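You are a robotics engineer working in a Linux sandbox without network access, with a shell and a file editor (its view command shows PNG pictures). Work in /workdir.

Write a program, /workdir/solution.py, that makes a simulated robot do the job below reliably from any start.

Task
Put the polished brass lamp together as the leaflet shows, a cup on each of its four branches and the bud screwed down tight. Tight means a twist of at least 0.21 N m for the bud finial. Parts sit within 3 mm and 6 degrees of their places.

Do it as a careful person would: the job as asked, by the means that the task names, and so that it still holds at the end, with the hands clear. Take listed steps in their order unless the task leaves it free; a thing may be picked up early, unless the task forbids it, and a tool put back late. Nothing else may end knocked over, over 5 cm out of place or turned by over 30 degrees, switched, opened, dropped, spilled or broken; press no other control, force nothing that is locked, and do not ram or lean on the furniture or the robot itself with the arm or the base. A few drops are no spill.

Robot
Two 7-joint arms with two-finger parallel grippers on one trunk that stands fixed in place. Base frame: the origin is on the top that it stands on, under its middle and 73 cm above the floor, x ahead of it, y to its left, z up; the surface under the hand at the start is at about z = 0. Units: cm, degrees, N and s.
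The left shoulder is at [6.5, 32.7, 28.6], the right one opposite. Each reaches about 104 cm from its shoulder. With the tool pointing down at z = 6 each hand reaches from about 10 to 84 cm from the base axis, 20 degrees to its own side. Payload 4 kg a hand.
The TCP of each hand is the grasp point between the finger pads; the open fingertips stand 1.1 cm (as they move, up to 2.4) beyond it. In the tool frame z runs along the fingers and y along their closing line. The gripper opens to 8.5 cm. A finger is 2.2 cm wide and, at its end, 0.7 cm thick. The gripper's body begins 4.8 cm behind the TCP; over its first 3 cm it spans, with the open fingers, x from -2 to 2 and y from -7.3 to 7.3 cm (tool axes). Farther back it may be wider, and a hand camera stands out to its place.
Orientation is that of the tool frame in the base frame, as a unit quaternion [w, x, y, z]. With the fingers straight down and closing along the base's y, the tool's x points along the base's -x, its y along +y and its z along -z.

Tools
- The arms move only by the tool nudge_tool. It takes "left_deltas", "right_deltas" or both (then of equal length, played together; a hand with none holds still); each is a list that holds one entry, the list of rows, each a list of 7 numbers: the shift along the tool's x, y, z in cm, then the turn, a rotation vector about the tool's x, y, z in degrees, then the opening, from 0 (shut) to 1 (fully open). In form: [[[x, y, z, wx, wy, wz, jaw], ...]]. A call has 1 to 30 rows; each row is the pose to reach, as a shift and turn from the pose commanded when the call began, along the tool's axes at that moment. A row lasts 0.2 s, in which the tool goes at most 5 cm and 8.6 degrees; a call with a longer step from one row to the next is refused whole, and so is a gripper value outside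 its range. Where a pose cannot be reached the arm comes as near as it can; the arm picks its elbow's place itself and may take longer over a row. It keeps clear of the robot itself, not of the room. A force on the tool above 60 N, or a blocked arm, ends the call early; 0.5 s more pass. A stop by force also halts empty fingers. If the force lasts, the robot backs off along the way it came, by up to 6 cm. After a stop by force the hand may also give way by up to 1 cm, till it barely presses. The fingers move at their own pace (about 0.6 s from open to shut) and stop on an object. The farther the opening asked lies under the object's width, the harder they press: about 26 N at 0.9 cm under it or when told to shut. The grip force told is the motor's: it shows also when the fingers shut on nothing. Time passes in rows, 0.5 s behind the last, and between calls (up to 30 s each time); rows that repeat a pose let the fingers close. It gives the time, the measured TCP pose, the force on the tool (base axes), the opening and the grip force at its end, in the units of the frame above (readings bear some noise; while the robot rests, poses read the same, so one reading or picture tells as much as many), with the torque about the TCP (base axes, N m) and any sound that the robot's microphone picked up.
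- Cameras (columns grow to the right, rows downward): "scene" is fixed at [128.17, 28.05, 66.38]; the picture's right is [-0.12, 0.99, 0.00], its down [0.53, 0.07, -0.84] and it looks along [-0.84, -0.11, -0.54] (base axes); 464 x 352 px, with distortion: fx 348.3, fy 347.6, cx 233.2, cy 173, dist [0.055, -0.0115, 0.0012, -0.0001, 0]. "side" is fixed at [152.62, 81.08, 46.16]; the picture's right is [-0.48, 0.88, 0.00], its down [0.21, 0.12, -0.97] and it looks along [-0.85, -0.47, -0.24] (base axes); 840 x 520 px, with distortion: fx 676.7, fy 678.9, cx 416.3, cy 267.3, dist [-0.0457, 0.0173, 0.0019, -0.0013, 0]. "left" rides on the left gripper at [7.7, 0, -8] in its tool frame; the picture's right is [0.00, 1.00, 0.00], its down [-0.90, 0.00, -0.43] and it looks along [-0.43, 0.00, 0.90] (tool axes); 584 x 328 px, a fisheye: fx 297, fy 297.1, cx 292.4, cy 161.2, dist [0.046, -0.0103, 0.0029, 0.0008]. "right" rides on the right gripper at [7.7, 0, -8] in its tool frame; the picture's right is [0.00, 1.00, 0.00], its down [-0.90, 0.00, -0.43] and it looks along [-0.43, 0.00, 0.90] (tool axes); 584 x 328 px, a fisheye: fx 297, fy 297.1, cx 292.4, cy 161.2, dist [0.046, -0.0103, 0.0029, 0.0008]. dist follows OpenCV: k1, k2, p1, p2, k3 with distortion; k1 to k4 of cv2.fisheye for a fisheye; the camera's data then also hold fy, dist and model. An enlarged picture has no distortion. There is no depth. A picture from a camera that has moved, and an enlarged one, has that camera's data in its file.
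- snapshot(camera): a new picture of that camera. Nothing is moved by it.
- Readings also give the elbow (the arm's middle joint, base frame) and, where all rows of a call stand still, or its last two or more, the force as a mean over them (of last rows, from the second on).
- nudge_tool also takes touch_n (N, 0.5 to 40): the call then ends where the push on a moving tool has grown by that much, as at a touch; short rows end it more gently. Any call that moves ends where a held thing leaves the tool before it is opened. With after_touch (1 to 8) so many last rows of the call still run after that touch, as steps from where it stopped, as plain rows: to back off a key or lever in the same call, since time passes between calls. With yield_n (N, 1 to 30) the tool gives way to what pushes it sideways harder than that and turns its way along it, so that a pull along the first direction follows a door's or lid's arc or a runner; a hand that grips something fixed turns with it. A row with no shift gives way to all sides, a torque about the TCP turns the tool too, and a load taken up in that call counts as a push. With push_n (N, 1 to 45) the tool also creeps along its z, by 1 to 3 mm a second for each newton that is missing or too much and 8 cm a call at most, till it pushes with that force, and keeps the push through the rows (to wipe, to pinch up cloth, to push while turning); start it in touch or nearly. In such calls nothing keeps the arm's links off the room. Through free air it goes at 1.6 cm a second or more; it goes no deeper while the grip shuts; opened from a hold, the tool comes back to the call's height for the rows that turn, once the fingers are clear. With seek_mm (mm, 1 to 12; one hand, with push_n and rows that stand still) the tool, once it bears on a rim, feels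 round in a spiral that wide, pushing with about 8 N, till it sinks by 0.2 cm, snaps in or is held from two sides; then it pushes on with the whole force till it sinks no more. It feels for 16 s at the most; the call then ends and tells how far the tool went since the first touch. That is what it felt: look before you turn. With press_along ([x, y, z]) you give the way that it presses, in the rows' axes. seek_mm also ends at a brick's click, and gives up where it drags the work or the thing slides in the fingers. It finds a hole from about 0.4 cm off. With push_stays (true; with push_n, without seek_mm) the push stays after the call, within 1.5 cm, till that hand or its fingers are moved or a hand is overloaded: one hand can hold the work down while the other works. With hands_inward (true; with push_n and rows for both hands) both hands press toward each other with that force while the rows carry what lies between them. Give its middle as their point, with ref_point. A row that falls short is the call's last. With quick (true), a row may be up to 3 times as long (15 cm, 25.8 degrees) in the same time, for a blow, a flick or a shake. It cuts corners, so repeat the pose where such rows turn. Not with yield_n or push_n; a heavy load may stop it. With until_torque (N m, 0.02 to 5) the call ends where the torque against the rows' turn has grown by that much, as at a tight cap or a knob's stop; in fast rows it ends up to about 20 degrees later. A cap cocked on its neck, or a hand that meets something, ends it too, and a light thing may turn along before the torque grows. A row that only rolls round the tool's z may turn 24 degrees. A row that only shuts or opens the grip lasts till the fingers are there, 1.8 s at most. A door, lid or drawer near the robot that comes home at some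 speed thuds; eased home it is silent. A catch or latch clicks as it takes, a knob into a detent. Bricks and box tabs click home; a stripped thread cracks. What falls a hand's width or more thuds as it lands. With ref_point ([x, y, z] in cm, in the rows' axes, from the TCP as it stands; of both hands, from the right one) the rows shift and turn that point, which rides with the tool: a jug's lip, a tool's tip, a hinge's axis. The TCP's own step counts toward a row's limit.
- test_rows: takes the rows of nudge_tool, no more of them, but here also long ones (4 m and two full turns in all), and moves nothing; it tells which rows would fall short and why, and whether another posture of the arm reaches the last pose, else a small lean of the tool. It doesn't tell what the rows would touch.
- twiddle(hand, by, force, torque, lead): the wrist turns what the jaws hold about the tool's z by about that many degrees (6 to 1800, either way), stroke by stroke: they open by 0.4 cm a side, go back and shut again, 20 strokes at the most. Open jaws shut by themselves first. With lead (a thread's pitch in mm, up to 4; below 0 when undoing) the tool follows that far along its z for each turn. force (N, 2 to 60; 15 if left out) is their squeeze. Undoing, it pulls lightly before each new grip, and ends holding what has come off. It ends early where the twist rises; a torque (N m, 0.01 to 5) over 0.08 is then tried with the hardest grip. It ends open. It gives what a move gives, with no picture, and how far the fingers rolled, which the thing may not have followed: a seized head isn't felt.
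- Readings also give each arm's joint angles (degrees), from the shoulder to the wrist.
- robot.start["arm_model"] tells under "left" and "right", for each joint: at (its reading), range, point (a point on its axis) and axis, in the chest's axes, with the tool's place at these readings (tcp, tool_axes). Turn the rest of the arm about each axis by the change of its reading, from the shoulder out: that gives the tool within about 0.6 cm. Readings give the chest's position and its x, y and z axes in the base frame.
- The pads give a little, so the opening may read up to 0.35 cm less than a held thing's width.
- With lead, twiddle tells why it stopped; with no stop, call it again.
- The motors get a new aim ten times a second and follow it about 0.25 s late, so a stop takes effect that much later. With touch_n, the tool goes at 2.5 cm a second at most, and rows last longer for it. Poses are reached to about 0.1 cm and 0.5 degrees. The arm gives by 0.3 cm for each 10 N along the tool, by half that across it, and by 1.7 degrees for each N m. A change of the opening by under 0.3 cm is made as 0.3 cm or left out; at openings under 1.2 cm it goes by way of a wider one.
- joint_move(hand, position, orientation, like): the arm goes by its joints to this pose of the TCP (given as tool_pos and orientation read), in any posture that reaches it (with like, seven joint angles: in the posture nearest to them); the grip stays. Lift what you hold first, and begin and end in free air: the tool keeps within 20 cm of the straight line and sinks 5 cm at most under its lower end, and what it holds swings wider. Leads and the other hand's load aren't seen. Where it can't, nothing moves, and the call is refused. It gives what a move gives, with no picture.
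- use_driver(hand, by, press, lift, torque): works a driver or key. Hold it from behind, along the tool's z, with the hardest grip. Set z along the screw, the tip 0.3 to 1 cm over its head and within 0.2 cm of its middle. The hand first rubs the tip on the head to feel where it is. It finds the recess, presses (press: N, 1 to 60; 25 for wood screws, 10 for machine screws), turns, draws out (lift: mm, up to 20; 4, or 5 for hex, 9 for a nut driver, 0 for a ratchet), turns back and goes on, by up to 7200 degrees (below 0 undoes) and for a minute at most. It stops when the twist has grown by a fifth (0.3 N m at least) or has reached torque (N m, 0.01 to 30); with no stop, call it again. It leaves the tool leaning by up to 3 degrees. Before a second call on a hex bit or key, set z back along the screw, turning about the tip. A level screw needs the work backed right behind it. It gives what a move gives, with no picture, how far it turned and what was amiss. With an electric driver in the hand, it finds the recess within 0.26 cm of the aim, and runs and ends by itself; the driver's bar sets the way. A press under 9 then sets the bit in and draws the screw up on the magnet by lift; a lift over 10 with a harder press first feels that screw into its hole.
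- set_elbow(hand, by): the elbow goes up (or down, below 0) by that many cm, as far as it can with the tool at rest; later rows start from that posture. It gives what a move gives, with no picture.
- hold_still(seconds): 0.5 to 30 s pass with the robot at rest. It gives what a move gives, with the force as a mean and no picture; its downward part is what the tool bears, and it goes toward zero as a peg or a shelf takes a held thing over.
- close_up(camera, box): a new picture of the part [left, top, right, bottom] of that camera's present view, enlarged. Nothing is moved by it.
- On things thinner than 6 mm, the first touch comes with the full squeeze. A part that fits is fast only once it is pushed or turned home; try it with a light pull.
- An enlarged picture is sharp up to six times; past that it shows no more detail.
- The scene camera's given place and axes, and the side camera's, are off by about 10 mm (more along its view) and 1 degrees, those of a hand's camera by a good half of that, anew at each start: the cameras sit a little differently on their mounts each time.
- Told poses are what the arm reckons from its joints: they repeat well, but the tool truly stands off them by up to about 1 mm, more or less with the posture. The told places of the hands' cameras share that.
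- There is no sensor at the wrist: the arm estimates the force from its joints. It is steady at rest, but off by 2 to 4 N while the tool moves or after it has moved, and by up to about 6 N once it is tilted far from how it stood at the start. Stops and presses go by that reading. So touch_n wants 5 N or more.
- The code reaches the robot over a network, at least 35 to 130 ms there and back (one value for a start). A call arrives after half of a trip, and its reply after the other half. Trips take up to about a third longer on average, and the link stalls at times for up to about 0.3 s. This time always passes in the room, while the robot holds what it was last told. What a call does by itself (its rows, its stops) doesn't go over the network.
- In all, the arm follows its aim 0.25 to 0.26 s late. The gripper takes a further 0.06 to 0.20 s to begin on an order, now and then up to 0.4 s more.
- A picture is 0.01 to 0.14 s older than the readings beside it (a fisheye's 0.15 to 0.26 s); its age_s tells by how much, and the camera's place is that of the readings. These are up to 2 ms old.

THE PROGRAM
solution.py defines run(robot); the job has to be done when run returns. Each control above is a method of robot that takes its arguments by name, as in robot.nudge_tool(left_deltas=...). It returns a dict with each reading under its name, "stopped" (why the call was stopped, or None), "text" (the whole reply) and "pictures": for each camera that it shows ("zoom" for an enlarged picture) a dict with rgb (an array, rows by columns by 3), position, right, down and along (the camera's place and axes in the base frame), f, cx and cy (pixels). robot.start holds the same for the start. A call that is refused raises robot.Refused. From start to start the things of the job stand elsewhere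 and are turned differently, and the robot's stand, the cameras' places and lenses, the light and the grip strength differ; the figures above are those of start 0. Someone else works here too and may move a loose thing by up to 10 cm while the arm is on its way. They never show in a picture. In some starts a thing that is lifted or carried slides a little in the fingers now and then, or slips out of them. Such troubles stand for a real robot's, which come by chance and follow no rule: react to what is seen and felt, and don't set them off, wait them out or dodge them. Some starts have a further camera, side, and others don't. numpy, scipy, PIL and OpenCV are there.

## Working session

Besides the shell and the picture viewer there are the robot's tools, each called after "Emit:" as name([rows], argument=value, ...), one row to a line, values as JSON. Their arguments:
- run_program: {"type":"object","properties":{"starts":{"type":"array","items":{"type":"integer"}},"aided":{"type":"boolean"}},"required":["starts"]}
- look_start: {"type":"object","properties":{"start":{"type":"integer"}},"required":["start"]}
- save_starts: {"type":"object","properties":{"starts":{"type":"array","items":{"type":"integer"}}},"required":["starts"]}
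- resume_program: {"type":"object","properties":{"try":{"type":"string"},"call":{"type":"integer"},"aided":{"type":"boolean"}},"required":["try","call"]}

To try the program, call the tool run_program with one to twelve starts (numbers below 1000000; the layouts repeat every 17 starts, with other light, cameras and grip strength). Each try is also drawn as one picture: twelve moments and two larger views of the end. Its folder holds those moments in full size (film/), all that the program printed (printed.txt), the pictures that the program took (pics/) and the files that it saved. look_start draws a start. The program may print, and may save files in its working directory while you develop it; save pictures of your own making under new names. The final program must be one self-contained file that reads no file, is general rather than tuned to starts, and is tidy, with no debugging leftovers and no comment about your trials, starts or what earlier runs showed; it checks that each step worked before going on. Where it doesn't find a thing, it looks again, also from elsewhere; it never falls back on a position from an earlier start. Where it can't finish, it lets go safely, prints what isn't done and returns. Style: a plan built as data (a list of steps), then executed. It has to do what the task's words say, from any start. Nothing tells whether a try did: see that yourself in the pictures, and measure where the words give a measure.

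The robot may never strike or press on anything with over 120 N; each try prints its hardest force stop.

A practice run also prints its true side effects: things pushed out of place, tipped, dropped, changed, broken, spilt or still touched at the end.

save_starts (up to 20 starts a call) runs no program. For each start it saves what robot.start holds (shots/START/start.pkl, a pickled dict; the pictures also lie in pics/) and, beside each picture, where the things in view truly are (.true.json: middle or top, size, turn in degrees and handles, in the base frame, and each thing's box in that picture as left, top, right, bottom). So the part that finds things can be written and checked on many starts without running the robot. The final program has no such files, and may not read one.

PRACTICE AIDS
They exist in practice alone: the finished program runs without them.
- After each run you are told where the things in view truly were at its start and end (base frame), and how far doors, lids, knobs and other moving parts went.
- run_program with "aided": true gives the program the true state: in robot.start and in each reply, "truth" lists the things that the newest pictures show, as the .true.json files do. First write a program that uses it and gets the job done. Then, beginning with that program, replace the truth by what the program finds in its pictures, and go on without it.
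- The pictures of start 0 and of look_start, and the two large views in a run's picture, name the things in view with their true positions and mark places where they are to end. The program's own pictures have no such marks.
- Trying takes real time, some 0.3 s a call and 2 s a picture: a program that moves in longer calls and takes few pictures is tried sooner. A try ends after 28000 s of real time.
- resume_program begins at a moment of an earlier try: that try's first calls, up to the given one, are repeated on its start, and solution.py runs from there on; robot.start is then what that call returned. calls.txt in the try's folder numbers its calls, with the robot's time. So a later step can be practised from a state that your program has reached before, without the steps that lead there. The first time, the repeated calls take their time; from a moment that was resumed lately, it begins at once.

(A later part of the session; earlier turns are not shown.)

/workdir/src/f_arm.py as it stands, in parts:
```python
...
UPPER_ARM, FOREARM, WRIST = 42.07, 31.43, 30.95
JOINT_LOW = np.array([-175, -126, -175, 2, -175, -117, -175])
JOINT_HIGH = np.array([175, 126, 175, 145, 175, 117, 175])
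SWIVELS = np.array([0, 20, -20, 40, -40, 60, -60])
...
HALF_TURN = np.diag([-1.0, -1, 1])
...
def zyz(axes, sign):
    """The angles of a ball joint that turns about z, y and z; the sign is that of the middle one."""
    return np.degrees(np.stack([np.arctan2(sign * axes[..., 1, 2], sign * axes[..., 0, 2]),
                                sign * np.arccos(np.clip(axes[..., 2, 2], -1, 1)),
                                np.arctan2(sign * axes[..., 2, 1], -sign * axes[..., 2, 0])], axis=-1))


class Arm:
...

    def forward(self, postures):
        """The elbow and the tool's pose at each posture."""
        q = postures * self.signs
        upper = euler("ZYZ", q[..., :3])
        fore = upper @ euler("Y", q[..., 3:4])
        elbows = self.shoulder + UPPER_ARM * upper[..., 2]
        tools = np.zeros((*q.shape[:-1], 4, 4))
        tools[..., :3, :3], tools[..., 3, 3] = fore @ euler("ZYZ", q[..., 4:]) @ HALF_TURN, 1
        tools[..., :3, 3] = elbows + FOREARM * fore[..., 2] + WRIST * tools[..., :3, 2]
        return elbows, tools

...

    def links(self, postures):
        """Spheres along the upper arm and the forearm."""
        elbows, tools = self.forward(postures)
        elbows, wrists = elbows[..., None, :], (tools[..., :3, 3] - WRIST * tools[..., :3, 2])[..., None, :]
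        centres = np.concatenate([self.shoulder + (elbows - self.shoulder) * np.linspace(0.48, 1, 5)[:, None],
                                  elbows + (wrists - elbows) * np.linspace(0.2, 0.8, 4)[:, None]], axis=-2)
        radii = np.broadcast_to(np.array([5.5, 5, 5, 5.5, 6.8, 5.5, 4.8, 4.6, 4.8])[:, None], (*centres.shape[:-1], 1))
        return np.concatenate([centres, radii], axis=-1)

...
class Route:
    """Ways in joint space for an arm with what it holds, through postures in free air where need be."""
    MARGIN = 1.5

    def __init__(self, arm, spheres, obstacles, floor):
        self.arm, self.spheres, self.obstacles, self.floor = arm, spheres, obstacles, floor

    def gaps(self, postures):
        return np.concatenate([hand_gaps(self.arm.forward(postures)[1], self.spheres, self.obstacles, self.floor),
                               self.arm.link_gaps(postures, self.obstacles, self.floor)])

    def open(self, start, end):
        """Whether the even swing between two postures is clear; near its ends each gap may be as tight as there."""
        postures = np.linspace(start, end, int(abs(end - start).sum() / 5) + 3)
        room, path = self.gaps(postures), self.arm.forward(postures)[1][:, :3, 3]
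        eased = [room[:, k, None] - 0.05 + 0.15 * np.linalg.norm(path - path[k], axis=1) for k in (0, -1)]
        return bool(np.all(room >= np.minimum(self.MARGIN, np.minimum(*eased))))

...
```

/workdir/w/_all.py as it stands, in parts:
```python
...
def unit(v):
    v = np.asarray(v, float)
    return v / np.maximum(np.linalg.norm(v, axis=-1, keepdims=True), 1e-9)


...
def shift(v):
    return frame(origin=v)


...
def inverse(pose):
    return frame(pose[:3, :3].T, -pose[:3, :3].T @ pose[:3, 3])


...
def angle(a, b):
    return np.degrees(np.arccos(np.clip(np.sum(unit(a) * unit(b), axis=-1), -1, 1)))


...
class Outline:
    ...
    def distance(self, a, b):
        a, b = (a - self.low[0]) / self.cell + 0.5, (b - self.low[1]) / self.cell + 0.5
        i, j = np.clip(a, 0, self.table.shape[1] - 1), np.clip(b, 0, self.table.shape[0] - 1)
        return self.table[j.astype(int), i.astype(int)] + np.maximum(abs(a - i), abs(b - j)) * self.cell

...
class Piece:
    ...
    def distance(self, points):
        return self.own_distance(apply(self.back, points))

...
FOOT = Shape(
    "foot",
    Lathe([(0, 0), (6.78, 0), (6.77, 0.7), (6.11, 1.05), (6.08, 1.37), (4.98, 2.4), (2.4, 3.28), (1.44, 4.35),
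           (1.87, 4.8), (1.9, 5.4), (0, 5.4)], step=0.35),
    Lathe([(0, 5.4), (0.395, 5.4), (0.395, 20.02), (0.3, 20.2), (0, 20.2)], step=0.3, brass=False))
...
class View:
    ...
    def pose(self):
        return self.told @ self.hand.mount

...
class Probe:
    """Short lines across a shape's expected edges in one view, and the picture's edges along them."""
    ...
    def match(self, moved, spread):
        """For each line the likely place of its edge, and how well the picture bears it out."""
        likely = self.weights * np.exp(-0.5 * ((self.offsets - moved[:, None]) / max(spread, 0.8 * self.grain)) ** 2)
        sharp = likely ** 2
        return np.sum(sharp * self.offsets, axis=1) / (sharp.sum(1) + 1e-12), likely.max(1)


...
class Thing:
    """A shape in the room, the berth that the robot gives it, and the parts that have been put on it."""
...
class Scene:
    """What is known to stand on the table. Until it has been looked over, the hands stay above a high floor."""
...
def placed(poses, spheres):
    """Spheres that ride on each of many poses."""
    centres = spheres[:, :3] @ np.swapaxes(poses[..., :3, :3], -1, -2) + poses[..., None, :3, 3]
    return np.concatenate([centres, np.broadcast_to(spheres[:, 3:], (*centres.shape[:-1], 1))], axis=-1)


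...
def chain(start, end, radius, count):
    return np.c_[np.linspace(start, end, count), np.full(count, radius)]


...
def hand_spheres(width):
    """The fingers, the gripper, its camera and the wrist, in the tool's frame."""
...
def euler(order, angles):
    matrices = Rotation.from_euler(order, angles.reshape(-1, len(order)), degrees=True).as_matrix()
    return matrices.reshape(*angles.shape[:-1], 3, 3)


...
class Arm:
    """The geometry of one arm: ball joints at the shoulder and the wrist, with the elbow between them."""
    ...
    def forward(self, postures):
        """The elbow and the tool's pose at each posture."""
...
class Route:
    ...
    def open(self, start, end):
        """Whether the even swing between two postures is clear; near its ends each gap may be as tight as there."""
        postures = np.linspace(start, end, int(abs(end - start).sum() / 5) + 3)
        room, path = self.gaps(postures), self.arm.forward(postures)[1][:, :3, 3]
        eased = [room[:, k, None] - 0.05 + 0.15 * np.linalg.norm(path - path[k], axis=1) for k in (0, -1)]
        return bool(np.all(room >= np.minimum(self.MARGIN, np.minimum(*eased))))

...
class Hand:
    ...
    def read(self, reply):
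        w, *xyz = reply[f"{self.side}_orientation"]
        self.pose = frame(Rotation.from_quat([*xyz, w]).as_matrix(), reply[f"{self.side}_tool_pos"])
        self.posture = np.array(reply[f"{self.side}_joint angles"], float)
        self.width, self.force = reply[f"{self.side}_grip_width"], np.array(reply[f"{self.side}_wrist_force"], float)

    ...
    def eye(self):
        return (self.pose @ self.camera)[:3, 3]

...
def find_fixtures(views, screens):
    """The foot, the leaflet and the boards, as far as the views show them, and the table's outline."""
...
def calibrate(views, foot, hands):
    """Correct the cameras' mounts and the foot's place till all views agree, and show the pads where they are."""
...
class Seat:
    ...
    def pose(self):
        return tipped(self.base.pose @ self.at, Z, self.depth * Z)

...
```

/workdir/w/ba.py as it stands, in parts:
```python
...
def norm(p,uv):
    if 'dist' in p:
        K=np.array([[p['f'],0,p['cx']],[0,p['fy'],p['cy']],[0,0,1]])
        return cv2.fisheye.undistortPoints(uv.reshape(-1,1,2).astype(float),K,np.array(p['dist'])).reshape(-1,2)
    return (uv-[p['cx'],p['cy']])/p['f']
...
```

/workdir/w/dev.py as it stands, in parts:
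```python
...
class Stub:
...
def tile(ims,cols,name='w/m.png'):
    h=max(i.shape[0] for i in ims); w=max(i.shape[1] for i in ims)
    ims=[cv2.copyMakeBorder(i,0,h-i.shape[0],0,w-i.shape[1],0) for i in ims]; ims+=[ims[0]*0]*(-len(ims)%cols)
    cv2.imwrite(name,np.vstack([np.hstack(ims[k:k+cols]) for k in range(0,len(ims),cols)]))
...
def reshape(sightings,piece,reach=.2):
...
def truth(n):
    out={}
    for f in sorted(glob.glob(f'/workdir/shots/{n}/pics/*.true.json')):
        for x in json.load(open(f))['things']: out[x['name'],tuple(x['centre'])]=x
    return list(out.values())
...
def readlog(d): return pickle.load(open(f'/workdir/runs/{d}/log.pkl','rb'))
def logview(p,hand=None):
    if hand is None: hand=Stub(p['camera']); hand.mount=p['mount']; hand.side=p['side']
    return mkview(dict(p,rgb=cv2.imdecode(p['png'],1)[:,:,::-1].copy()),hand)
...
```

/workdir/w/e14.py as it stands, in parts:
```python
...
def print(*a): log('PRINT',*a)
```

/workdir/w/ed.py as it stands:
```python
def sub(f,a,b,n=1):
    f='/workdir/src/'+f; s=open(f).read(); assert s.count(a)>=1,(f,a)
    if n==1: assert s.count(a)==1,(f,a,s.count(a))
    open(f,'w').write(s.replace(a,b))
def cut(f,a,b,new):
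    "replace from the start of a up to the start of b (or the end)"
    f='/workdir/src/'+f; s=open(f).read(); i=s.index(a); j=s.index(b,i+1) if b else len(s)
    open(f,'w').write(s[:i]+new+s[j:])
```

```bash
cd /workdir; for n in 8 12 15 16 17 18 19 21 22 24 26 27; do echo -n "$n: "; grep -a '^found' runs/022_start$n/trace.txt | grep -o "('" | wc -l | tr '\n' ' '; grep -a '^foot\|Error\|Trouble' runs/022_start$n/trace.txt | sed -E 's/ z\[[^]]*\] x\[[^]]*\]//; s/array//g; s/ +/ /g'; done; cut -c1-150 runs/022_start24/trace.txt | head -24; cat runs/022_start24/printed.txt | head
```

```text
8: 13 foot (32.93 -19.70 -0.01) [([-0.39, -0.23, -0.08, 0.1 , -0.76, 0.57]), ([ 0.34, -0.57, 0.21, 0.35, 0.37, 0.06])]
12: 13 foot (34.28 9.79 0.05) [([ 0.47, -0.05, 0.13, -0.13, 0.34, 0.26]), ([-0.28, -0.02, 1. , 0.07, 0.2 , -0.11])]
15: 13 foot (19.56 3.79 0.01) [([ 0.01, -0.15, 0.21, 0.31, -0.08, -0.01]), ([ 0.17, -0.12, 0.47, 0.11, -0.26, 0.06])]
16: 13 foot (17.99 -5.86 -0.00) [([ 0.54, -0.37, -0.59, 0.27, -0.18, -0.29]), ([-0.53, 0.24, 0.18, 0.38, -0.47, 0.21])]
17: 13 foot (32.31 10.36 0.05) [([ 0.61, -0.12, 0.67, 0.23, -0.01, 0.49]), ([ 0.2 , -0.61, -0.32, 0.6 , 0.07, 0.04])]
18: 13 foot (25.31 3.43 0.01) [([-0.3 , -0.45, -0.85, -0.12, 0.19, -0.03]), ([-0.1 , 0.06, -1.09, 0.19, 0.21, -0.05])]
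19: 13 foot (34.79 15.23 0.06) [([ 0.22, -0.49, 0.56, -0.62, 0.04, -0.37]), ([-0.22, -0.34, -0.5 , -0.05, -0.13, 0.2 ])]
21: 13 foot (28.26 -18.75 0.03) [([-0.38, -0.03, -0.45, -0.26, 0.26, -0.02]), ([ 0.1 , -0.23, 0.18, 0.33, -0.35, 0.2 ])]
22: 13 foot (20.98 -5.53 0.00) [([ 0.4 , 0.3 , -0.79, 0.04, -0.27, 0.07]), ([-0.28, 0.33, 0.5 , -0.37, 0.62, -0.3 ])]
24: 3 foot (16.87 -1.03 -0.03) [([0.06, 0.48, 0.36, 0.43, 0.27, 0.26]), ([-0.07, -0.07, 0.81, -0.46, -0.29, 0.09])]
26: 13 foot (23.61 -0.26 0.00) [([-0. , -1.26, -0.2 , 0.09, -0.22, 0.31]), ([ 0.41, -0.78, 0.07, 0.16, -0.64, 0.37])]
27: 13 foot (32.00 -17.69 0.09) [([-0.06, 0.46, 0.06, -0.21, -0.13, 0.55]), ([ 0.02, 0.04, -1.81, -0.03, 0.03, -0.16])]
   #1 1s/1 nudge l [0.0, 0.0, -6.14, 0.0, 0.0, 0.0, 1.0]  -> [53.83, -7.27, 36.06] F [-0.7, -0.2, -0.8] w 8.53 
   #2 2s/2 nudge r [0.0, 0.0, -1.14, 0.0, 0.0, 0.0, 1.0]  -> [40.87, -47.52, 36.02] F [0.2, -0.2, -1.2] w 8.53 
   #3 13s/11 joint r q [-45, -4, 5, 83, 0, 102, 49] dq 5  -> [24.02, -54.02, 45.98] F [1.5, 1.0, -0.1] w 8.53 
   #4 21s/19 joint l q [16, -5, 4, 95, 9, 60, -14] dq 4  -> [49.61, 28.41, 44.19] F [0.5, 0.1, 0.3] w 8.53 
   #10 25s/26 joint l q [5, -26, 0, 101, 1, 88, -4] dq 0  -> [26.95, 32.05, 45.1] F [0.8, 0.8, 0.8] w 8.53 
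   #16 30s/34 joint l q [43, -5, -2, 80, -5, 109, -46] dq 2  -> [21.47, 14.02, 47.89] F [-1.9, 0.3, -0.7] w 8.53 
   #22 37s/44 joint l q [-42, -4, 7, 83, 0, 102, 49] dq 7  -> [23.97, 54.01, 45.98] F [0.6, 0.7, -0.3] w 8.53 
   #23 41s/48 joint r q [6, -5, -5, 95, 8, 59, -12] dq 6  -> [49.64, -28.43, 44.13] F [0.2, 5.3, -0.2] w 8.53 
   #29 45s/55 joint r q [5, -26, 0, 101, 2, 88, -4] dq 0  -> [26.93, -32.06, 45.04] F [2.9, 1.8, 1.6] w 8.53 
   #35 49s/63 joint r q [44, -5, -1, 80, -5, 109, -47] dq 1  -> [21.41, -13.98, 47.85] F [1.7, 1.3, 2.1] w 8.53 
   #41 59s/78 joint r q [14, 34, 2, 104, -31, 88, -141] dq 2  -> [27.46, -11.88, 21.26] F [2.7, -1.6, 1.6] w 8.53 
   #44 72s/91 joint r q [30, 24, -3, 98, -30, 79, 85] dq 3  -> [26.61, -1.34, 25.34] F [1.9, -2.0, 1.4] w 8.53 
   #47 76s/94 joint r q [65, 46, -3, 58, -7, 111, 118] dq 3  -> [19.05, 8.38, 25.37] F [2.8, -0.6, 1.3] w 8.53 
   #50 80s/98 joint r q [17, 38, -2, 96, -37, 86, 81] dq 2  -> [31.75, -4.51, 21.23] F [1.2, -1.6, 2.4] w 8.53 
   #53 85s/103 joint r q [-49, -4, 1, 82, 0, 102, 50] dq 1  -> [23.96, -54.0, 46.02] F [2.1, 0.3, 2.0] w 8.53 
   #54 88s/106 joint l q [8, 28, -2, 115, -46, 73, 82] dq 2  -> [29.74, 7.34, 21.23] F [-0.5, -0.5, -1.5] w 8.53 
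   #57 92s/110 joint l q [51, 40, 1, 68, -22, 101, 99] dq 1  -> [24.63, -6.87, 25.5] F [-1.1, -0.6, -2.6] w 8.53 
   #60 106s/123 joint l q [6, 24, 2, 124, -39, 76, -141] dq 2  -> [23.18, 12.84, 21.35] F [-1.7, -1.4, -0.2] w 8.53 
   #63 111s/128 joint l q [38, 54, 1, 61, -21, 113, -140] dq 1  -> [32.1, 0.7, 21.26] F [-2.6, -1.8, -2.9] w 8.53 
   #66 147s/260 joint l q [52, 9, -5, 78, 24, 72, -62] dq 5  -> [42.8, -0.86, 44.73] F [1.2, -0.4, 1.1] w 8.53 
   #72 155s/270 joint l q [-47, -7, 4, 96, -21, 69, 56] dq 5  -> [37.77, 56.06, 44.66] F [0.3, 0.8, 0.9] w 8.53 
   #78 160s/277 joint l q [-60, -3, 6, 79, -2, 106, 65] dq 6  -> [17.97, 57.72, 47.12] F [-0.6, 0.5, -1.0] w 8.53 
   #84 165s/284 joint l q [-4, 10, -1, 84, -2, 46, 4] dq 1  -> [64.69, 35.02, 44.39] F [2.1, 0.0, 2.6] w 8.53 
   #90 170s/290 joint l q [-43, -5, 6, 83, 0, 102, 49] dq 6  -> [23.93, 54.0, 45.98] F [0.8, -0.5, -1.1] w 8.53 
```

View /workdir/runs/022_start24/film.png

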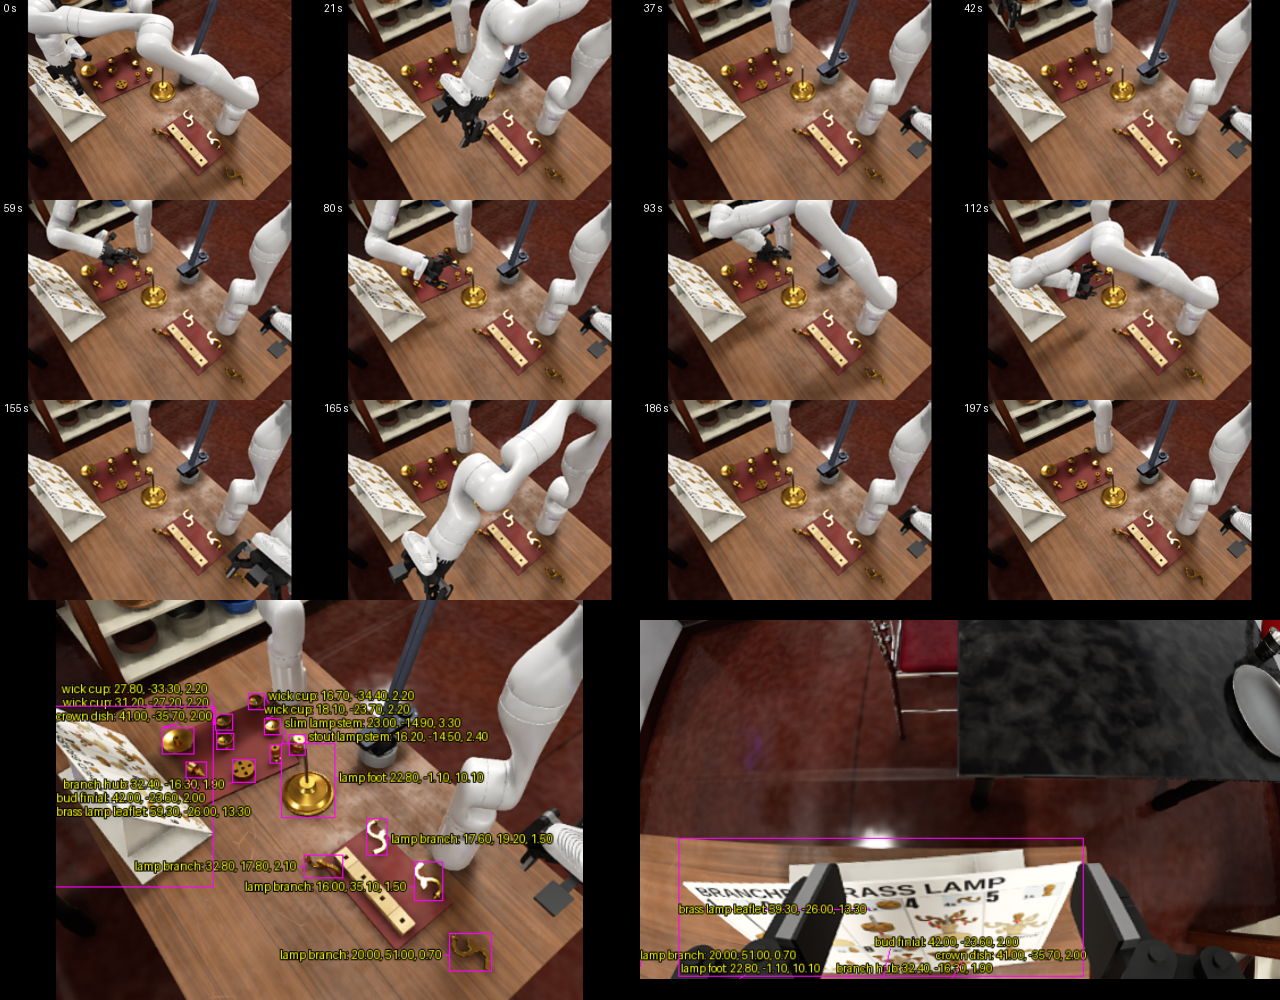

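```bash
cd /workdir && grep -a 'joint\|nudge' runs/018_start8/trace.txt | head -22 | awk '{print $1,$2,$4,$(NF-8),$(NF-7),$(NF-6)}' | tr '\n' '|' ; echo; grep -a 'joint\|nudge' runs/022_start8/trace.txt | awk '{print $1,$2,$4,$(NF-8),$(NF-7),$(NF-6)}' | tr '\n' '|'; echo; python - <<'EOF'
import pickle,numpy as np
ck=pickle.load(open('runs/018_start8/ckpt.pkl','rb'))
for n,st in ck.items(): print(n,[(t[0][:6],t[1][:2,3].round(1).tolist()) for t in st['things'][:4]],len(st['things']))
EOF
```

```text
#1 1s/2 l [45.95, -0.66, 36.04]|#2 2s/3 r [41.22, -60.73, 36.03]|#3 12s/16 r [24.01, -54.05, 45.97]|#4 20s/29 l [49.7, 28.43, 44.16]|#10 24s/43 l [26.94, 31.99, 45.02]|#16 28s/56 l [21.46, 13.97, 47.89]|#22 35s/73 l [23.99, 54.0, 45.99]|#23 39s/79 r [49.71, -28.37, 44.1]|#29 42s/93 r [26.97, -32.0, 45.08]|#35 46s/107 r [21.43, -14.01, 47.86]|#41 53s/124 r [33.5, -9.7, 25.42]|#44 59s/135 r [33.07, -34.04, 21.25]|#47 72s/155 r [44.75, -27.29, 21.22]|#50 78s/166 r [25.18, -25.28, 25.45]|#53 86s/178 r [24.01, -54.04, 46.03]|#54 88s/182 l [48.75, 28.52, 36.4]|#55 91s/186 l [41.21, -11.44, 24.08]|#58 95s/194 l [20.76, -22.89, 34.73]|#59 98s/198 l [25.17, -12.7, 25.5]|#62 102s/206 l [24.58, -22.21, 34.47]|#63 104s/210 l [44.77, -10.73, 21.28]|#66 109s/218 l [38.11, -6.75, 16.93]|
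#1 1s/1 l [45.95, -0.66, 36.04]|#2 2s/2 r [41.18, -60.68, 36.03]|#3 12s/11 r [24.01, -54.05, 46.0]|#4 20s/18 l [49.65, 28.45, 44.17]|#10 24s/26 l [26.98, 32.01, 45.04]|#16 28s/34 l [21.45, 14.01, 47.87]|#22 35s/45 l [23.96, 53.99, 46.03]|#23 39s/49 r [49.67, -28.37, 44.09]|#29 42s/56 r [26.95, -32.04, 45.07]|#35 47s/64 r [21.46, -13.93, 47.89]|#41 53s/75 r [33.53, -9.75, 25.47]|#44 59s/82 r [33.01, -34.02, 21.29]|#47 72s/95 r [44.68, -27.35, 21.26]|#50 78s/102 r [25.11, -25.28, 25.47]|#53 86s/110 r [24.02, -53.96, 46.05]|#54 89s/112 l [49.25, 27.84, 36.53]|#55 92s/115 l [41.6, -12.9, 24.54]|#58 96s/119 l [37.04, -5.15, 14.53]|#59 99s/122 l [33.08, -4.04, 21.33]|#62 102s/126 l [38.02, -5.69, 14.83]|#63 104s/127 l [45.39, -7.17, 24.95]|#64 106s/130 l [25.09, -12.73, 25.51]|#67 110s/134 l [31.81, -6.35, 18.02]|#68 112s/135 l [41.11, -6.91, 21.27]|
121 [('leafle', [49.7, -48.6]), ('parts ', [29.7, -44.4]), ('branch', [21.9, 11.3]), ('foot', [32.1, -18.9])] 6
260 [('leafle', [49.7, -48.6]), ('parts ', [29.7, -44.4]), ('branch', [21.9, 11.3]), ('foot', [32.1, -18.9])] 11
447 [('leafle', [49.7, -48.6]), ('parts ', [29.7, -44.4]), ('branch', [21.9, 11.3]), ('foot', [32.1, -18.9])] 6
537 [('leafle', [49.7, -48.6]), ('parts ', [29.7, -44.4]), ('branch', [21.9, 11.3]), ('foot', [32.1, -18.9])] 5
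627 [('leafle', [49.7, -48.6]), ('parts ', [29.7, -44.4]), ('branch', [21.9, 11.3]), ('foot', [32.1, -18.9])] 6
717 [('leafle', [49.7, -48.6]), ('parts ', [29.7, -44.4]), ('branch', [21.9, 11.3]), ('foot', [32.1, -18.9])] 5
807 [('leafle', [49.7, -48.6]), ('parts ', [29.7, -44.4]), ('branch', [21.9, 11.3]), ('foot', [32.1, -18.9])] 5
897 [('leafle', [49.7, -48.6]), ('parts ', [29.7, -44.4]), ('branch', [21.9, 11.3]), ('foot', [32.1, -18.9])] 5
987 [('leafle', [49.7, -48.6]), ('parts ', [29.7, -44.4]), ('branch', [21.9, 11.3]), ('foot', [32.1, -18.9])] 6
1077 [('leafle', [49.7, -48.6]), ('parts ', [29.7, -44.4]), ('branch', [21.9, 11.3]), ('foot', [32.1, -18.9])] 5
1167 [('leafle', [49.7, -48.6]), ('parts ', [29.7, -44.4]), ('branch', [21.9, 11.3]), ('foot', [32.1, -18.9])] 4
1257 [('leafle', [49.7, -48.6]), ('parts ', [29.7, -44.4]), ('branch', [21.9, 11.3]), ('foot', [32.1, -18.9])] 6
1347 [('leafle', [49.7, -48.6]), ('parts ', [29.7, -44.4]), ('branch', [21.9, 11.3]), ('foot', [32.1, -18.9])] 6
1437 [('leafle', [49.7, -48.6]), ('parts ', [29.7, -44.4]), ('branch', [21.9, 11.3]), ('foot', [32.1, -18.9])] 6
```

View /workdir/runs/018_start8/film.png

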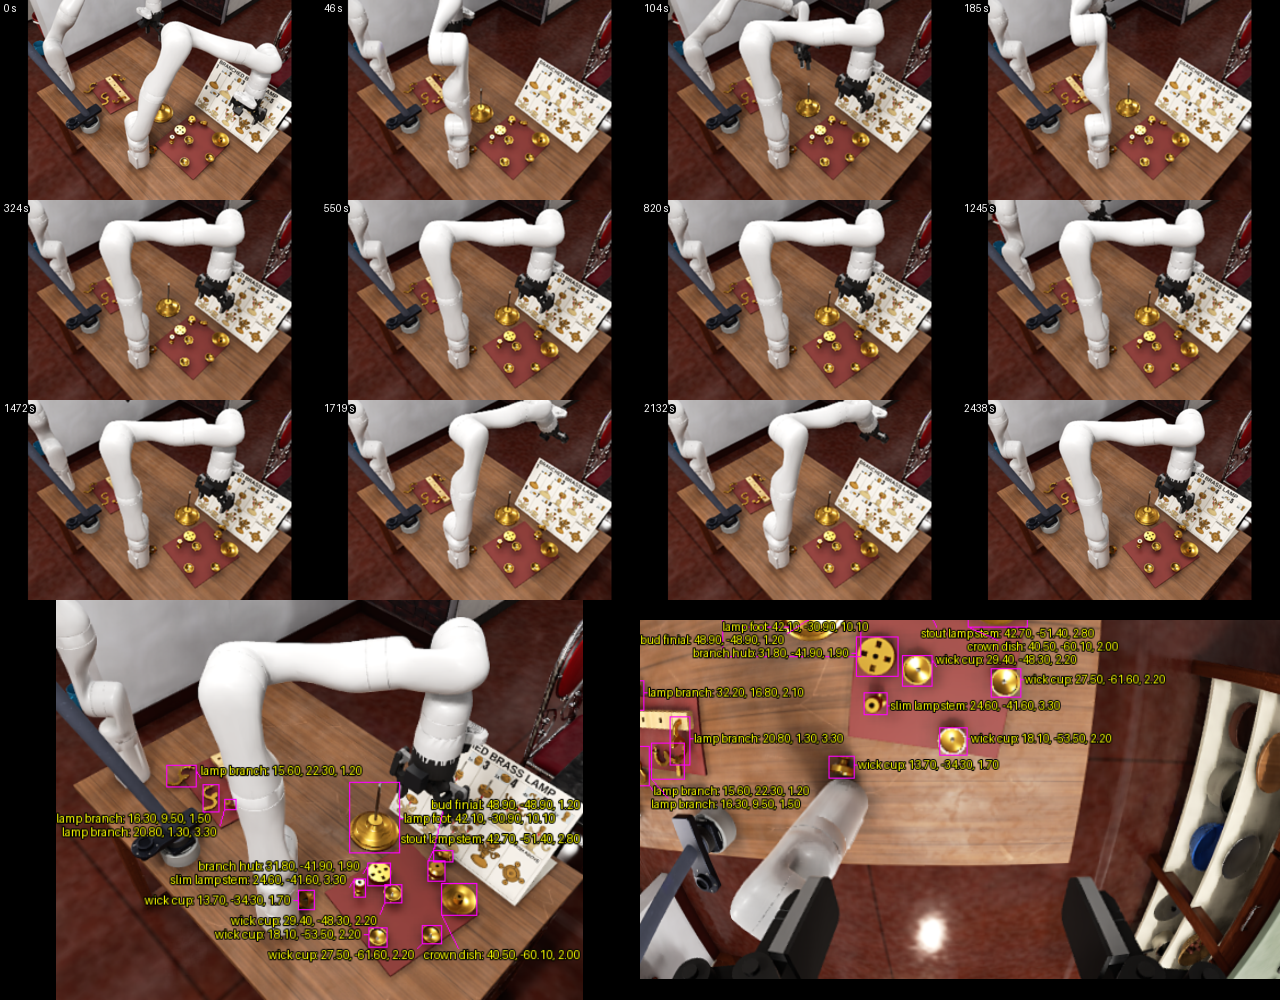

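```bash
cd /workdir && awk '$2+0>=300 && $2+0<=555' runs/018_start8/trace.txt | grep -a '^   #' | sed -E 's/ +/ /g; s/ w 8.53//; s/joint //; s/\/[0-9]+//' | awk '{ if ($0 ~ /, [0-9]\.[0-9]+\] F|, [12][0-9]\.[0-9]+\] F|, 3[0-5]\.[0-9]+\] F/) print }' | cut -c1-130; grep -an 'TROUBLE\|take\|CHECK' runs/018_start8/trace.txt | head -12 | cut -c1-150
```

```text
 #224 413s r q [36, 30, -2, 95, -40, 50, 54] dq 2 -> [37.84, 11.79, 21.19] F [0.1, -0.4, 1.2] 
 #227 416s r q [61, 15, 0, 119, -26, 17, 75] dq 1 -> [26.71, 12.13, 21.57] F [1.7, 0.4, -0.9] 
 #230 423s r q [43, 20, -1, 111, -42, 53, 71] dq 1 -> [23.21, 6.92, 21.21] F [-0.4, 1.3, 0.4] 
 #233 427s r q [16, 31, -32, 114, -26, 49, 113] dq 2 -> [20.68, 1.55, 16.16] F [-2.2, -0.1, 0.3] 
 #234 429s r q [-13, 43, -67, 118, -6, 43, 152] dq 3 -> [20.87, -0.51, 19.16] F [-0.3, 2.1, 1.7] 
 #237 436s r q [-32, 40, -1, 75, -20, 90, 103] dq 1 -> [48.52, -45.73, 21.21] F [1.2, -0.7, -0.4] 
 #240 440s r q [28, 43, 0, 84, 23, 92, 150] dq 0 -> [43.57, -27.02, 18.52] F [-5.9, 2.9, 1.9] 
 #243 447s r q [0, 41, -2, 103, -2, 92, 144] dq 2 -> [26.73, -30.65, 17.43] F [-4.3, 2.8, 3.7] 
 #246 452s r q [-78, 24, 1, 122, -14, 77, 112] dq 1 -> [16.11, -46.03, 18.54] F [2.2, 1.1, -0.4] 
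 #249 458s r q [-14, 36, 0, 94, -25, 82, 130] dq 1 -> [42.1, -28.37, 18.45] F [-3.0, 0.7, 2.7] w 8.45 
 #250 461s r q [49, 48, -3, 66, -34, 87, 145] dq 3 -> [23.48, 17.87, 20.76] F [-3.1, 2.1, 2.9] 
 #253 467s r q [50, 56, 2, 54, -42, 91, 64] dq 2 -> [27.72, 22.6, 18.55] F [-3.5, 1.4, 2.9] 
 #256 472s nudge r [0.0, 0.0, 0.0, 0.0, 0.0, 0.0, 0.68] -> [27.71, 22.59, 18.54] F [-3.3, 1.2, 2.3] w 5.8 
 #257 475s r q [-2, 37, -7, 74, -28, 87, 105] dq 0 -> [50.8, -14.84, 25.9] F [0.8, 0.8, 1.0] w 5.85 
 #258 478s r q [-53, 64, -24, 83, -15, 84, 146] dq 1 -> [41.05, -42.4, 7.61] F [2.5, 3.1, 0.7] w 5.85 
 #261 481s nudge r [0.0, 0.0, 0.0, 0.0, 0.0, 0.0, 1.0] -> [41.07, -42.38, 7.61] F [2.4, 3.3, 0.5] 
 #262 482s r q [-31, 43, 1, 77, -23, 96, 128] dq 1 -> [45.33, -43.02, 20.48] F [0.6, -1.6, -0.1] 
 #265 487s r q [32, 42, -2, 85, 20, 94, 144] dq 2 -> [40.29, -22.33, 18.53] F [-5.1, 1.6, 0.9] 
38:CHECKPOINT 121
75:   take right (39.15 -35.26 0.80) z[0.00 -0.00 1.00] x[1.00 0.00 -0.00] lean 60 w 4.25 cost 2.4 tool [-0.22  0.84 -0.5 ]
81:TROUBLE the stout stem is not where it was
82:CHECKPOINT 260
127:TROUBLE no stout stem was seen
128:CHECKPOINT 447
150:TROUBLE no stout stem was seen
151:CHECKPOINT 537
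173:TROUBLE no stout stem was seen
174:CHECKPOINT 627
196:TROUBLE no stout stem was seen
197:CHECKPOINT 717
```

```bash
cd /workdir && sed -n '234,238p' runs/018_start8/calls.txt; cat runs/019_start8/trace.txt | cut -c1-150 | tail -5; cat > solution.py <<'EOF'
def run(robot):
    r=robot.hold_still(seconds=.5)
    print(r['right_joint angles'])
EOF
```

```text
234 429.4 s joint_move
235 430.5 s hold_still
236 430.5 s close_up
237 436.0 s joint_move
238 437.0 s hold_still
right_grasp_force: 0.0
right_joint angles: [-33.1, 39.9, -2.8, 75.1, -18.9, 89.6, 102.1]
right_elbow: [28.3, -48.21, 60.9]
chest position: [0.01, 0.0, 28.58]
chest axes: [[1.0, 0.0, 0.0], [0.0, 1.0, 0.0], [0.0, 0.0, 1.0]]
```

Emit:
resume_program(try="018_start8", call=237)

```text
start 8: the program ran to its end; ended at 437 s after 1 calls; force stops 0; side effects: none; picture: runs/023_start8/film.png
truly, at the start (base frame, cm): lamp foot middle [32.9, -19.7, 10.1], turned 113.0 degrees; stout lamp stem middle [40.0, -36.0, 2.8], turned -90.0 degrees; branch hub middle [31.0, -36.0, 1.9], turned -90.0 degrees; slim lamp stem middle [23.6, -37.3, 3.3], turned 34.0 degrees; crown dish middle [42.0, -53.6, 2.0], turned 49.0 degrees; lamp branch middle [15.6, 22.3, 1.2], turned 25.0 degrees; lamp branch middle [32.2, 16.8, 2.1], turned -65.0 degrees; lamp branch middle [16.3, 9.5, 1.5], turned 70.0 degrees; lamp branch middle [20.8, 1.3, 3.3], turned 172.0 degrees; wick cup middle [29.4, -43.3, 2.2], turned -87.0 degrees; wick cup middle [29.4, -56.7, 2.2], turned 22.0 degrees; wick cup middle [19.0, -50.0, 2.2], turned 39.0 degrees; wick cup middle [13.7, -34.3, 1.7], turned -113.0 degrees; bud finial middle [43.3, -40.6, 2.0], turned 67.0 degrees; brass lamp leaflet middle [60.2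, -49.7, 13.3], turned -92.0 degrees; lamp parts board middle [30.5, -45.0, 0.4], turned -90.0 degrees
truly, at the end (base frame, cm): lamp foot middle [41.1, -43.6, 12.0], turned 148.0 degrees; stout lamp stem middle [42.6, -51.4, 2.8], turned -92.0 degrees; branch hub middle [31.8, -41.9, 1.9], turned -108.0 degrees; slim lamp stem middle [24.6, -41.6, 3.3], turned 25.0 degrees; crown dish middle [40.6, -60.1, 2.0], turned 42.0 degrees; lamp branch middle [15.6, 22.3, 1.2], turned 25.0 degrees; lamp branch middle [32.2, 16.8, 2.1], turned -65.0 degrees; lamp branch middle [16.3, 9.5, 1.5], turned 70.0 degrees; lamp branch middle [20.8, 1.3, 3.3], turned 172.0 degrees; wick cup middle [29.4, -48.3, 2.2], turned -95.0 degrees; wick cup middle [27.5, -61.6, 2.2], turned 13.0 degrees; wick cup middle [18.2, -53.5, 2.2], turned 30.0 degrees; wick cup middle [13.7, -34.3, 1.7], turned -113.0 degrees; bud finial middle [48.9, -48.9, 1.2], turned -125.0 degrees; brass lamp leaflet middle [60.2, -49.7, 13.3], turned -92.0 degrees; lamp parts board middle [30.2, -50.6, 0.4], turned -100.0 degrees
[-32.0, 40.3, -1.3, 75.1, -20.3, 90.2, 103.0]
```

```bash
cd /workdir && grep -a 'joint angles' runs/019_start8/trace.txt | grep right | tail -3; cat w/e12.py | head -20; cat > w/t40.py <<'EOF'
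exec(open('/workdir/w/dev.py').read())
A=Arm('right'); a=np.array([-13,43,-67,118,-6,43,152.]); b=np.array([-32.0, 40.3, -1.3, 75.1, -20.3, 90.2, 103.0])
Q=np.linspace(a,b,25); T=A.forward(Q)[1]
for foot in ((32.1,-18.9,0),(32.9,-19.7,0)):
    F=Thing(FOOT,shift(foot),0); S=placed(T,hand_spheres(8.5)); d=np.array([F.distance(s[:,:3])-s[:,3] for s in S]); k=d.min(1).argmin(); print(d.min(1).round(1),k,hand_spheres(8.5)[d[k].argmin()],S[k,d[k].argmin()])
print(T[::3,:3,3])
EOF
OMP_NUM_THREADS=1 python w/t40.py
```

```text
right_joint angles: [-33.1, 39.9, -2.8, 75.1, -18.9, 89.6, 102.1]
def go(robot,side,q):
    tool=Arm(side).forward(np.array(q,float))[1]; x,y,z,w=Rotation.from_matrix(tool[:3,:3]).as_quat().tolist()
    return robot.joint_move(hand=side,position=tool[:3,3].tolist(),orientation=[w,x,y,z],like=list(map(float,q)))
def run(robot):
    robot,job=_job(robot)
    job.hands[0].park()
    go(robot,'right',[36,10,-2,85,-20,60,54]); go(robot,'right',[16,31,-32,114,-26,49,113]); go(robot,'right',[-13,43,-67,118,-6,43,152])
    r=go(robot,'right',[-32,40,-1,75,-20,90,103]); log(r['text'])
[ 8.1  7.8  7.   5.5  4.3  3.2  2.6  2.3  2.2  2.7  3.8  4.6  5.9  7.3  9.  10.7 12.5 14.3 16.1 17.3 18.5 19.8 21.5 23.3 25. ] 8 [ 0.5   -5.75  -3.746  1.4  ] [ 35.377 -16.597  18.061   1.4  ]
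[ 8.1  7.8  7.5  6.4  5.   3.8  2.8  2.4  2.2  2.2  3.   3.9  4.9  6.3  7.9  9.6 11.4 13.2 15.  16.8 18.  19.1 20.4 22.2 23.9] 9 [ 0.5   -5.75  -3.746  1.4  ] [ 36.552 -18.17   18.24    1.4  ]
[[ 21.911  -0.001  18.54 ]
 [ 28.16   -2.897  17.372]
 [ 33.914  -6.978  16.517]
 [ 38.958 -12.108  16.049]
 [ 43.105 -18.106  16.033]
 [ 46.204 -24.748  16.517]
 [ 48.154 -31.779  17.534]
 [ 48.911 -38.918  19.097]
 [ 48.49  -45.883  21.193]]
```

```bash
cd /workdir && cat > w/t41.py <<'EOF'
exec(open('/workdir/w/dev.py').read())
D=[]
for r in ['018_start0','018_start3','018_start5','018_start11']+['022_start%d'%n for n in (8,12,15,24)]:
    for p in readlog(r): D.append((p['side'],p['q'],p['T']))
pickle.dump(D,open('w/fk.pkl','wb'))
s=pickle.load(open('shots/0/start.pkl','rb')); am=s['arm_model']; print(am['right'])
for side in ('left','right'):
    Q=np.array([q for s_,q,T in D if s_==side]); T=np.array([T for s_,q,T in D if s_==side]); F=Arm(side).forward(Q)[1]
    e=np.linalg.norm((F-T)[:,:3,3],axis=1); print(side,len(e),np.percentile(e,[50,90,99,100]))
    for lo in (0,15,30,45,60): m=(abs(Q[:,2])>=lo)&(abs(Q[:,2])<lo+15+100*(lo==60)); print('  J3',lo,m.sum(),e[m].mean().round(2) if m.any() else '',e[m].max().round(2) if m.any() else '')
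EOF
OMP_NUM_THREADS=1 python w/t41.py; grep -ah 'dq' runs/018_start*/trace.txt | grep -o 'dq [0-9]*' | sort | uniq -c | sort -k3n | tr '\n' ' '
```

```text
{'at': [20.62, 27.27, -21.53, 81.6, 10.02, 73.07, 136.98], 'range': [[-175.0, 175.0], [-126.0, 126.0], [-175.0, 175.0], [2.0, 145.0], [-175.0, 175.0], [-117.0, 117.0], [-175.0, 175.0]], 'point': [[6.0, -33.0, -12.83], [6.19, -33.5, 0.0], [15.44, -30.71, 18.7], [24.05, -26.83, 37.51], [38.25, -12.77, 31.54], [45.66, -5.86, 28.45], [45.62, -5.83, 11.7]], 'axis': [[0.0, 0.0, 1.0], [-0.3521, 0.936, 0.0], [-0.4288, -0.1613, -0.8889], [-0.6329, 0.7558, 0.1682], [-0.7004, -0.6514, 0.2918], [-0.6807, 0.7326, 0.0017], [0.0016, -0.0009, 1.0]], 'slides': [False, False, False, False, False, False, False], 'tcp': [45.6, -5.82, -2.5], 'tool_axes': [[-1.0, 0.0021, 0.0016], [0.0021, 1.0, 0.0009], [-0.0016, 0.0009, -1.0]]}
left 406 [0.151 0.919 1.557 1.759]
  J3 0 323 0.14 0.31
  J3 15 20 0.53 0.65
  J3 30 41 0.88 0.97
  J3 45 6 1.05 1.25
  J3 60 16 1.53 1.76
right 345 [0.147 0.773 1.646 1.656]
  J3 0 287 0.14 0.29
  J3 15 19 0.54 0.66
  J3 30 12 0.82 0.98
  J3 45 9 1.1 1.16
  J3 60 18 1.45 1.66
    164 dq 0     403 dq 1     253 dq 2     120 dq 3      66 dq 4      53 dq 5      40 dq 6      31 dq 7       9 dq 8       5 dq 9       4 dq 10       6 dq 11       1 dq 12       2 dq 23       1 dq 24       1 dq 28 
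```

```bash
cd /workdir && cat > w/t42.py <<'EOF'
exec(open('/workdir/w/dev.py').read())
D=pickle.load(open('w/fk.pkl','rb'))
for side in ('left','right'):
    A=Arm(side); Q=np.array([q for s_,q,T in D if s_==side]); T=np.array([T for s_,q,T in D if s_==side]); F=A.forward(Q)[1]; q=Q*A.signs
    h2=euler('Z',q[:,:1])[...,1]; U=euler('ZYZ',q[:,:3]); Fo=U@euler('Y',q[:,3:4]); h6=(Fo@euler('Z',q[:,4:5]))[...,1]
    B=np.stack([h2,U[...,1],h6,U[...,2],Fo[...,2],F[:,:3,2],0*h2+X,0*h2+Y,0*h2+Z],-1); e=(T-F)[:,:3,3]
    for cols in ([0,1],list(range(9))):
        x=np.linalg.lstsq(B[...,cols].reshape(-1,len(cols)),e.ravel(),rcond=None)[0]; print(side,x.round(2),np.percentile(np.linalg.norm(e-B[...,cols]@x,axis=1),[50,90,100]))
EOF
OMP_NUM_THREADS=1 python w/t42.py
```

```text
left [ 1.16 -1.29] [0.05  0.08  0.125]
left [ 1.17 -1.27 -0.04  0.    0.01  0.01 -0.    0.   -0.01] [0.045 0.072 0.104]
right [-1.17  1.29] [0.049 0.078 0.124]
right [-1.18  1.28  0.03  0.02 -0.   -0.    0.    0.   -0.04] [0.044 0.073 0.122]
```

```bash
cd /workdir && cp -r src w/src_ctx6 && cat > w/p1.py <<'EOF'
exec(open('/workdir/w/ed.py').read())
cut('f_arm.py','    def forward(self, postures):','    def links(self',
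'''    def sidestep(self, heading, hinge):
        """How far the joints' sideways offsets move the elbow, given the first joint's angle and the elbow's axis."""
        heading = np.radians(heading)
        return self.outward * (1.17 * (np.cos(heading) * Y - np.sin(heading) * X) - 1.28 * hinge)

    def forward(self, postures):
        """The elbow and the tool's pose at each posture."""
        q = postures * self.signs
        upper = euler("ZYZ", q[..., :3])
        fore = upper @ euler("Y", q[..., 3:4])
        elbows = self.shoulder + UPPER_ARM * upper[..., 2] + self.sidestep(q[..., :1], upper[..., 1])
        tools = np.zeros((*q.shape[:-1], 4, 4))
        tools[..., :3, :3], tools[..., 3, 3] = fore @ euler("ZYZ", q[..., 4:]) @ HALF_TURN, 1
        tools[..., :3, 3] = elbows + FOREARM * fore[..., 2] + WRIST * tools[..., :3, 2]
        return elbows, tools

    @staticmethod
    def span(reach):
        """For each swivel the first four joint angles, and the forearm's axes, that bring the wrist so far."""
        length, ahead = np.linalg.norm(reach, axis=-1, keepdims=True), unit(reach)
        along = np.minimum((UPPER_ARM ** 2 - FOREARM ** 2 + length ** 2) / (2 * length), UPPER_ARM - 1e-4)
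        up, swivel = unit(Z - ahead[..., 2:] * ahead), np.radians(SWIVELS)[:, None]
        out = np.cos(swivel) * up + np.sin(swivel) * np.cross(ahead, up)
        elbows = along * ahead + np.sqrt(UPPER_ARM ** 2 - along ** 2) * out
        hinge = np.cross(out, ahead)
        upper, fore = (np.stack([np.cross(hinge, z), hinge, z], axis=-1) for z in (unit(elbows), unit(reach - elbows)))
        shoulder = zyz(upper, np.where(upper[..., 2, 0] > 0, -1, 1))
        return np.concatenate([shoulder, angle(elbows, reach - elbows)[..., None]], axis=-1), fore

    def solve(self, tools):
        """Postures for each pose of the tool, by the elbow's swivel and the wrist's flip, and the strain of each."""
        reach = (tools[..., :3, 3] - WRIST * tools[..., :3, 2] - self.shoulder)[..., None, :]
        first, fore = self.span(reach)
        first, fore = self.span(reach - self.sidestep(first[..., :1], fore[..., 1]))
        wrist = np.swapaxes(fore, -1, -2) @ tools[..., None, :3, :3] @ HALF_TURN
        q = np.concatenate([np.concatenate([first, zyz(wrist, flip)], axis=-1) for flip in (1, -1)], axis=-2)
        spare = np.minimum(q - JOINT_LOW, JOINT_HIGH - q).min(-1)
        strain = (np.tile(abs(SWIVELS), 2) / 40 + np.maximum(20 - spare, 0) / 8 + (q[..., 4] / 100) ** 2
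                  + np.maximum(25 - abs(q[..., 5]), 0) / 10)
        return q * self.signs, np.where(spare > 3, strain, np.inf)

''')
sub('f_arm.py','''        postures = np.linspace(start, end, int(abs(end - start).sum() / 5) + 3)
''','''        extremes = placed(self.arm.forward(np.linspace(start, end, 8))[1], chain(-10 * X - WRIST * Z, 8 * X, 0, 2))
        length = np.linalg.norm(np.diff(extremes, axis=0), axis=-1).max(-1).sum()
        postures = np.linspace(start, end, int(length / 2) + 3)
''')
sub('f_arm.py','    MARGIN = 1.5','    MARGIN = 2.0')
EOF
python w/p1.py; cat > w/t43.py <<'EOF'
exec(open('/workdir/w/dev.py').read())
D=pickle.load(open('w/fk.pkl','rb'))
for side in ('left','right'):
    A=Arm(side); Q=np.array([q for s_,q,T in D if s_==side]); T=np.array([T for s_,q,T in D if s_==side]); F=A.forward(Q)[1]
    print(np.linalg.norm((F-T)[:,:3,3],axis=1).max()); q,s=A.solve(T); ok=np.isfinite(s); e=np.linalg.norm((A.forward(q)[1]-T[:,None])[...,:3,3],axis=-1)[ok]; print(np.percentile(e,[50,90,99,100]))
EOF
OMP_NUM_THREADS=1 python w/t43.py
```

```text
0.12193706290979064
[0.027 0.067 0.137 2.391]
0.13873338852718872
[0.035 0.075 2.293 2.397]
```

```bash
cd /workdir && cat > w/p1.py <<'EOF'
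exec(open('/workdir/w/ed.py').read())
sub('f_arm.py','''        first, fore = self.span(reach - self.sidestep(first[..., :1], fore[..., 1]))
''','''        aside = self.sidestep(first[..., :1], fore[..., 1])
        first, fore = self.span(reach - aside)
        sound = np.tile(np.linalg.norm(self.sidestep(first[..., :1], fore[..., 1]) - aside, axis=-1) < 0.3, 2)
''')
sub('f_arm.py','np.where(spare > 3, strain, np.inf)','np.where(sound & (spare > 3), strain, np.inf)')
EOF
python w/p1.py; OMP_NUM_THREADS=1 python w/t43.py; cat >> w/dev.py <<'EOF'
def survey22(n,perturb=None):
    # the views of run 022 with fresh mounts; perturb: (true mounts, new true mounts) by side
    L=readlog(f'022_start{n}'); hands={p['side']:Stub(p['camera']) for p in L}; V=[]
    for s,h in hands.items(): h.side=s
    for p in L:
        if not np.allclose(p['mount'],np.eye(4)): break
        V.append(logview(p,hands[p['side']]))
    return V,[hands['left'],hands['right']]
def truefoot(n): return np.array([x for x in truth(n%17) if x['name']=='lamp foot'][0]['centre'][:2])
def viewsupport(v,shape,pose,reach=.12):
    pr=Probe(v,shape,inverse(v.pose)@pose,reach,[v.fingers])
    return pr.match(np.zeros(pr.count),.2*reach)[1].mean() if pr.count>12 else np.nan
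EOF
cat > w/t44.py <<'EOF'
exec(open('/workdir/w/dev.py').read())
np.set_printoptions(precision=2)
C={}
for n in (8,12,15,16,17,18,19,21,22,24,26,27):
    V,H=survey22(n); sc=Scene(); t=time.time(); F,_=find_fixtures(V[:6],sc.stand); f0=F[0].pose[:2,3]-truefoot(n); t1=time.time(); s=calibrate(V,F[0],H); t2=time.time()
    C[n]=[h.mount for h in H],F[0].pose
    print(n,len(V),f0,F[0].pose[:2,3]-truefoot(n),'%.2f'%s,(100*np.array([viewsupport(v,FOOT,F[0].pose) for v in V])).round().astype(int).clip(-1).tolist(),'%.0f %.0f'%(t1-t,t2-t1))
pickle.dump(C,open('w/cal22.pkl','wb'))
EOF
OMP_NUM_THREADS=1 python w/t44.py 2>&1 | grep -v Warn
```

```text
0.12193706290979064
[0.027 0.066 0.132 0.158]
0.13873338852718872
[0.034 0.072 0.132 0.157]
  print(n,len(V),f0,F[0].pose[:2,3]-truefoot(n),'%.2f'%s,(100*np.array([viewsupport(v,FOOT,F[0].pose) for v in V])).round().astype(int).clip(-1).tolist(),'%.0f %.0f'%(t1-t,t2-t1))
8 14 [-0.73  0.68] [ 0.03 -0.  ] 0.52 [17, 30, 37, 55, 40, 50, 54, 57, 51, 45, 44, 29, 38, 59] 2 1
12 14 [0.1  0.58] [-0.02 -0.01] 0.49 [30, 29, 29, 53, 44, 39, 52, 41, 40, 50, 46, 36, 51, 61] 2 1
15 14 [-0.17  0.05] [ 0.06 -0.01] 0.52 [67, 48, 45, -1, 55, 51, 39, 45, 53, 56, 44, 49, 49, 49] 2 1
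16 14 [-0.75  0.28] [ 0.09 -0.16] 0.55 [-1, 58, 50, 62, 51, 47, 51, 47, 52, 55, 51, 51, 57, 47] 2 1
17 14 [-1.26  0.2 ] [-0.07 -0.08] 0.48 [52, 44, 48, 38, 50, 49, 54, 43, 50, 50, 40, 13, 35, 18] 2 1
18 14 [-0.43 -0.13] [ 0.11 -0.07] 0.55 [60, 55, 51, -1, 50, 51, 56, 51, 43, 55, 52, 53, 55, 56] 2 1
19 14 [-0.26  0.28] [-0.01  0.03] 0.49 [45, 44, 30, 20, 24, 19, 27, 50, 22, 55, 51, 46, 55, 46] 2 1
21 14 [-0.5  -0.14] [0.06 0.05] 0.51 [-1, 37, 40, 52, 51, 48, 30, 53, 53, 57, 35, 38, 46, 47] 2 1
22 14 [0.84 0.59] [0.08 0.07] 0.52 [-1, 46, 46, 57, 50, 36, 51, 42, 46, 56, 52, 43, 47, 53] 2 1
24 14 [0.05 0.13] [-0.23  0.08] 0.27 [-1, 55, 50, -1, 42, 41, 1, 1, 1, 2, 1, 1, 1, 1] 2 1
26 14 [-1.15 -0.3 ] [ 0.01 -0.06] 0.53 [-1, 55, 46, 52, 54, 49, 36, 54, 51, 50, 44, 54, 45, 46] 2 1
27 14 [ 0.58 -0.22] [-0.1  -0.09] 0.54 [53, 23, 16, 54, 55, 52, 54, 55, 57, 55, 50, 53, 19, 49] 2 1
```

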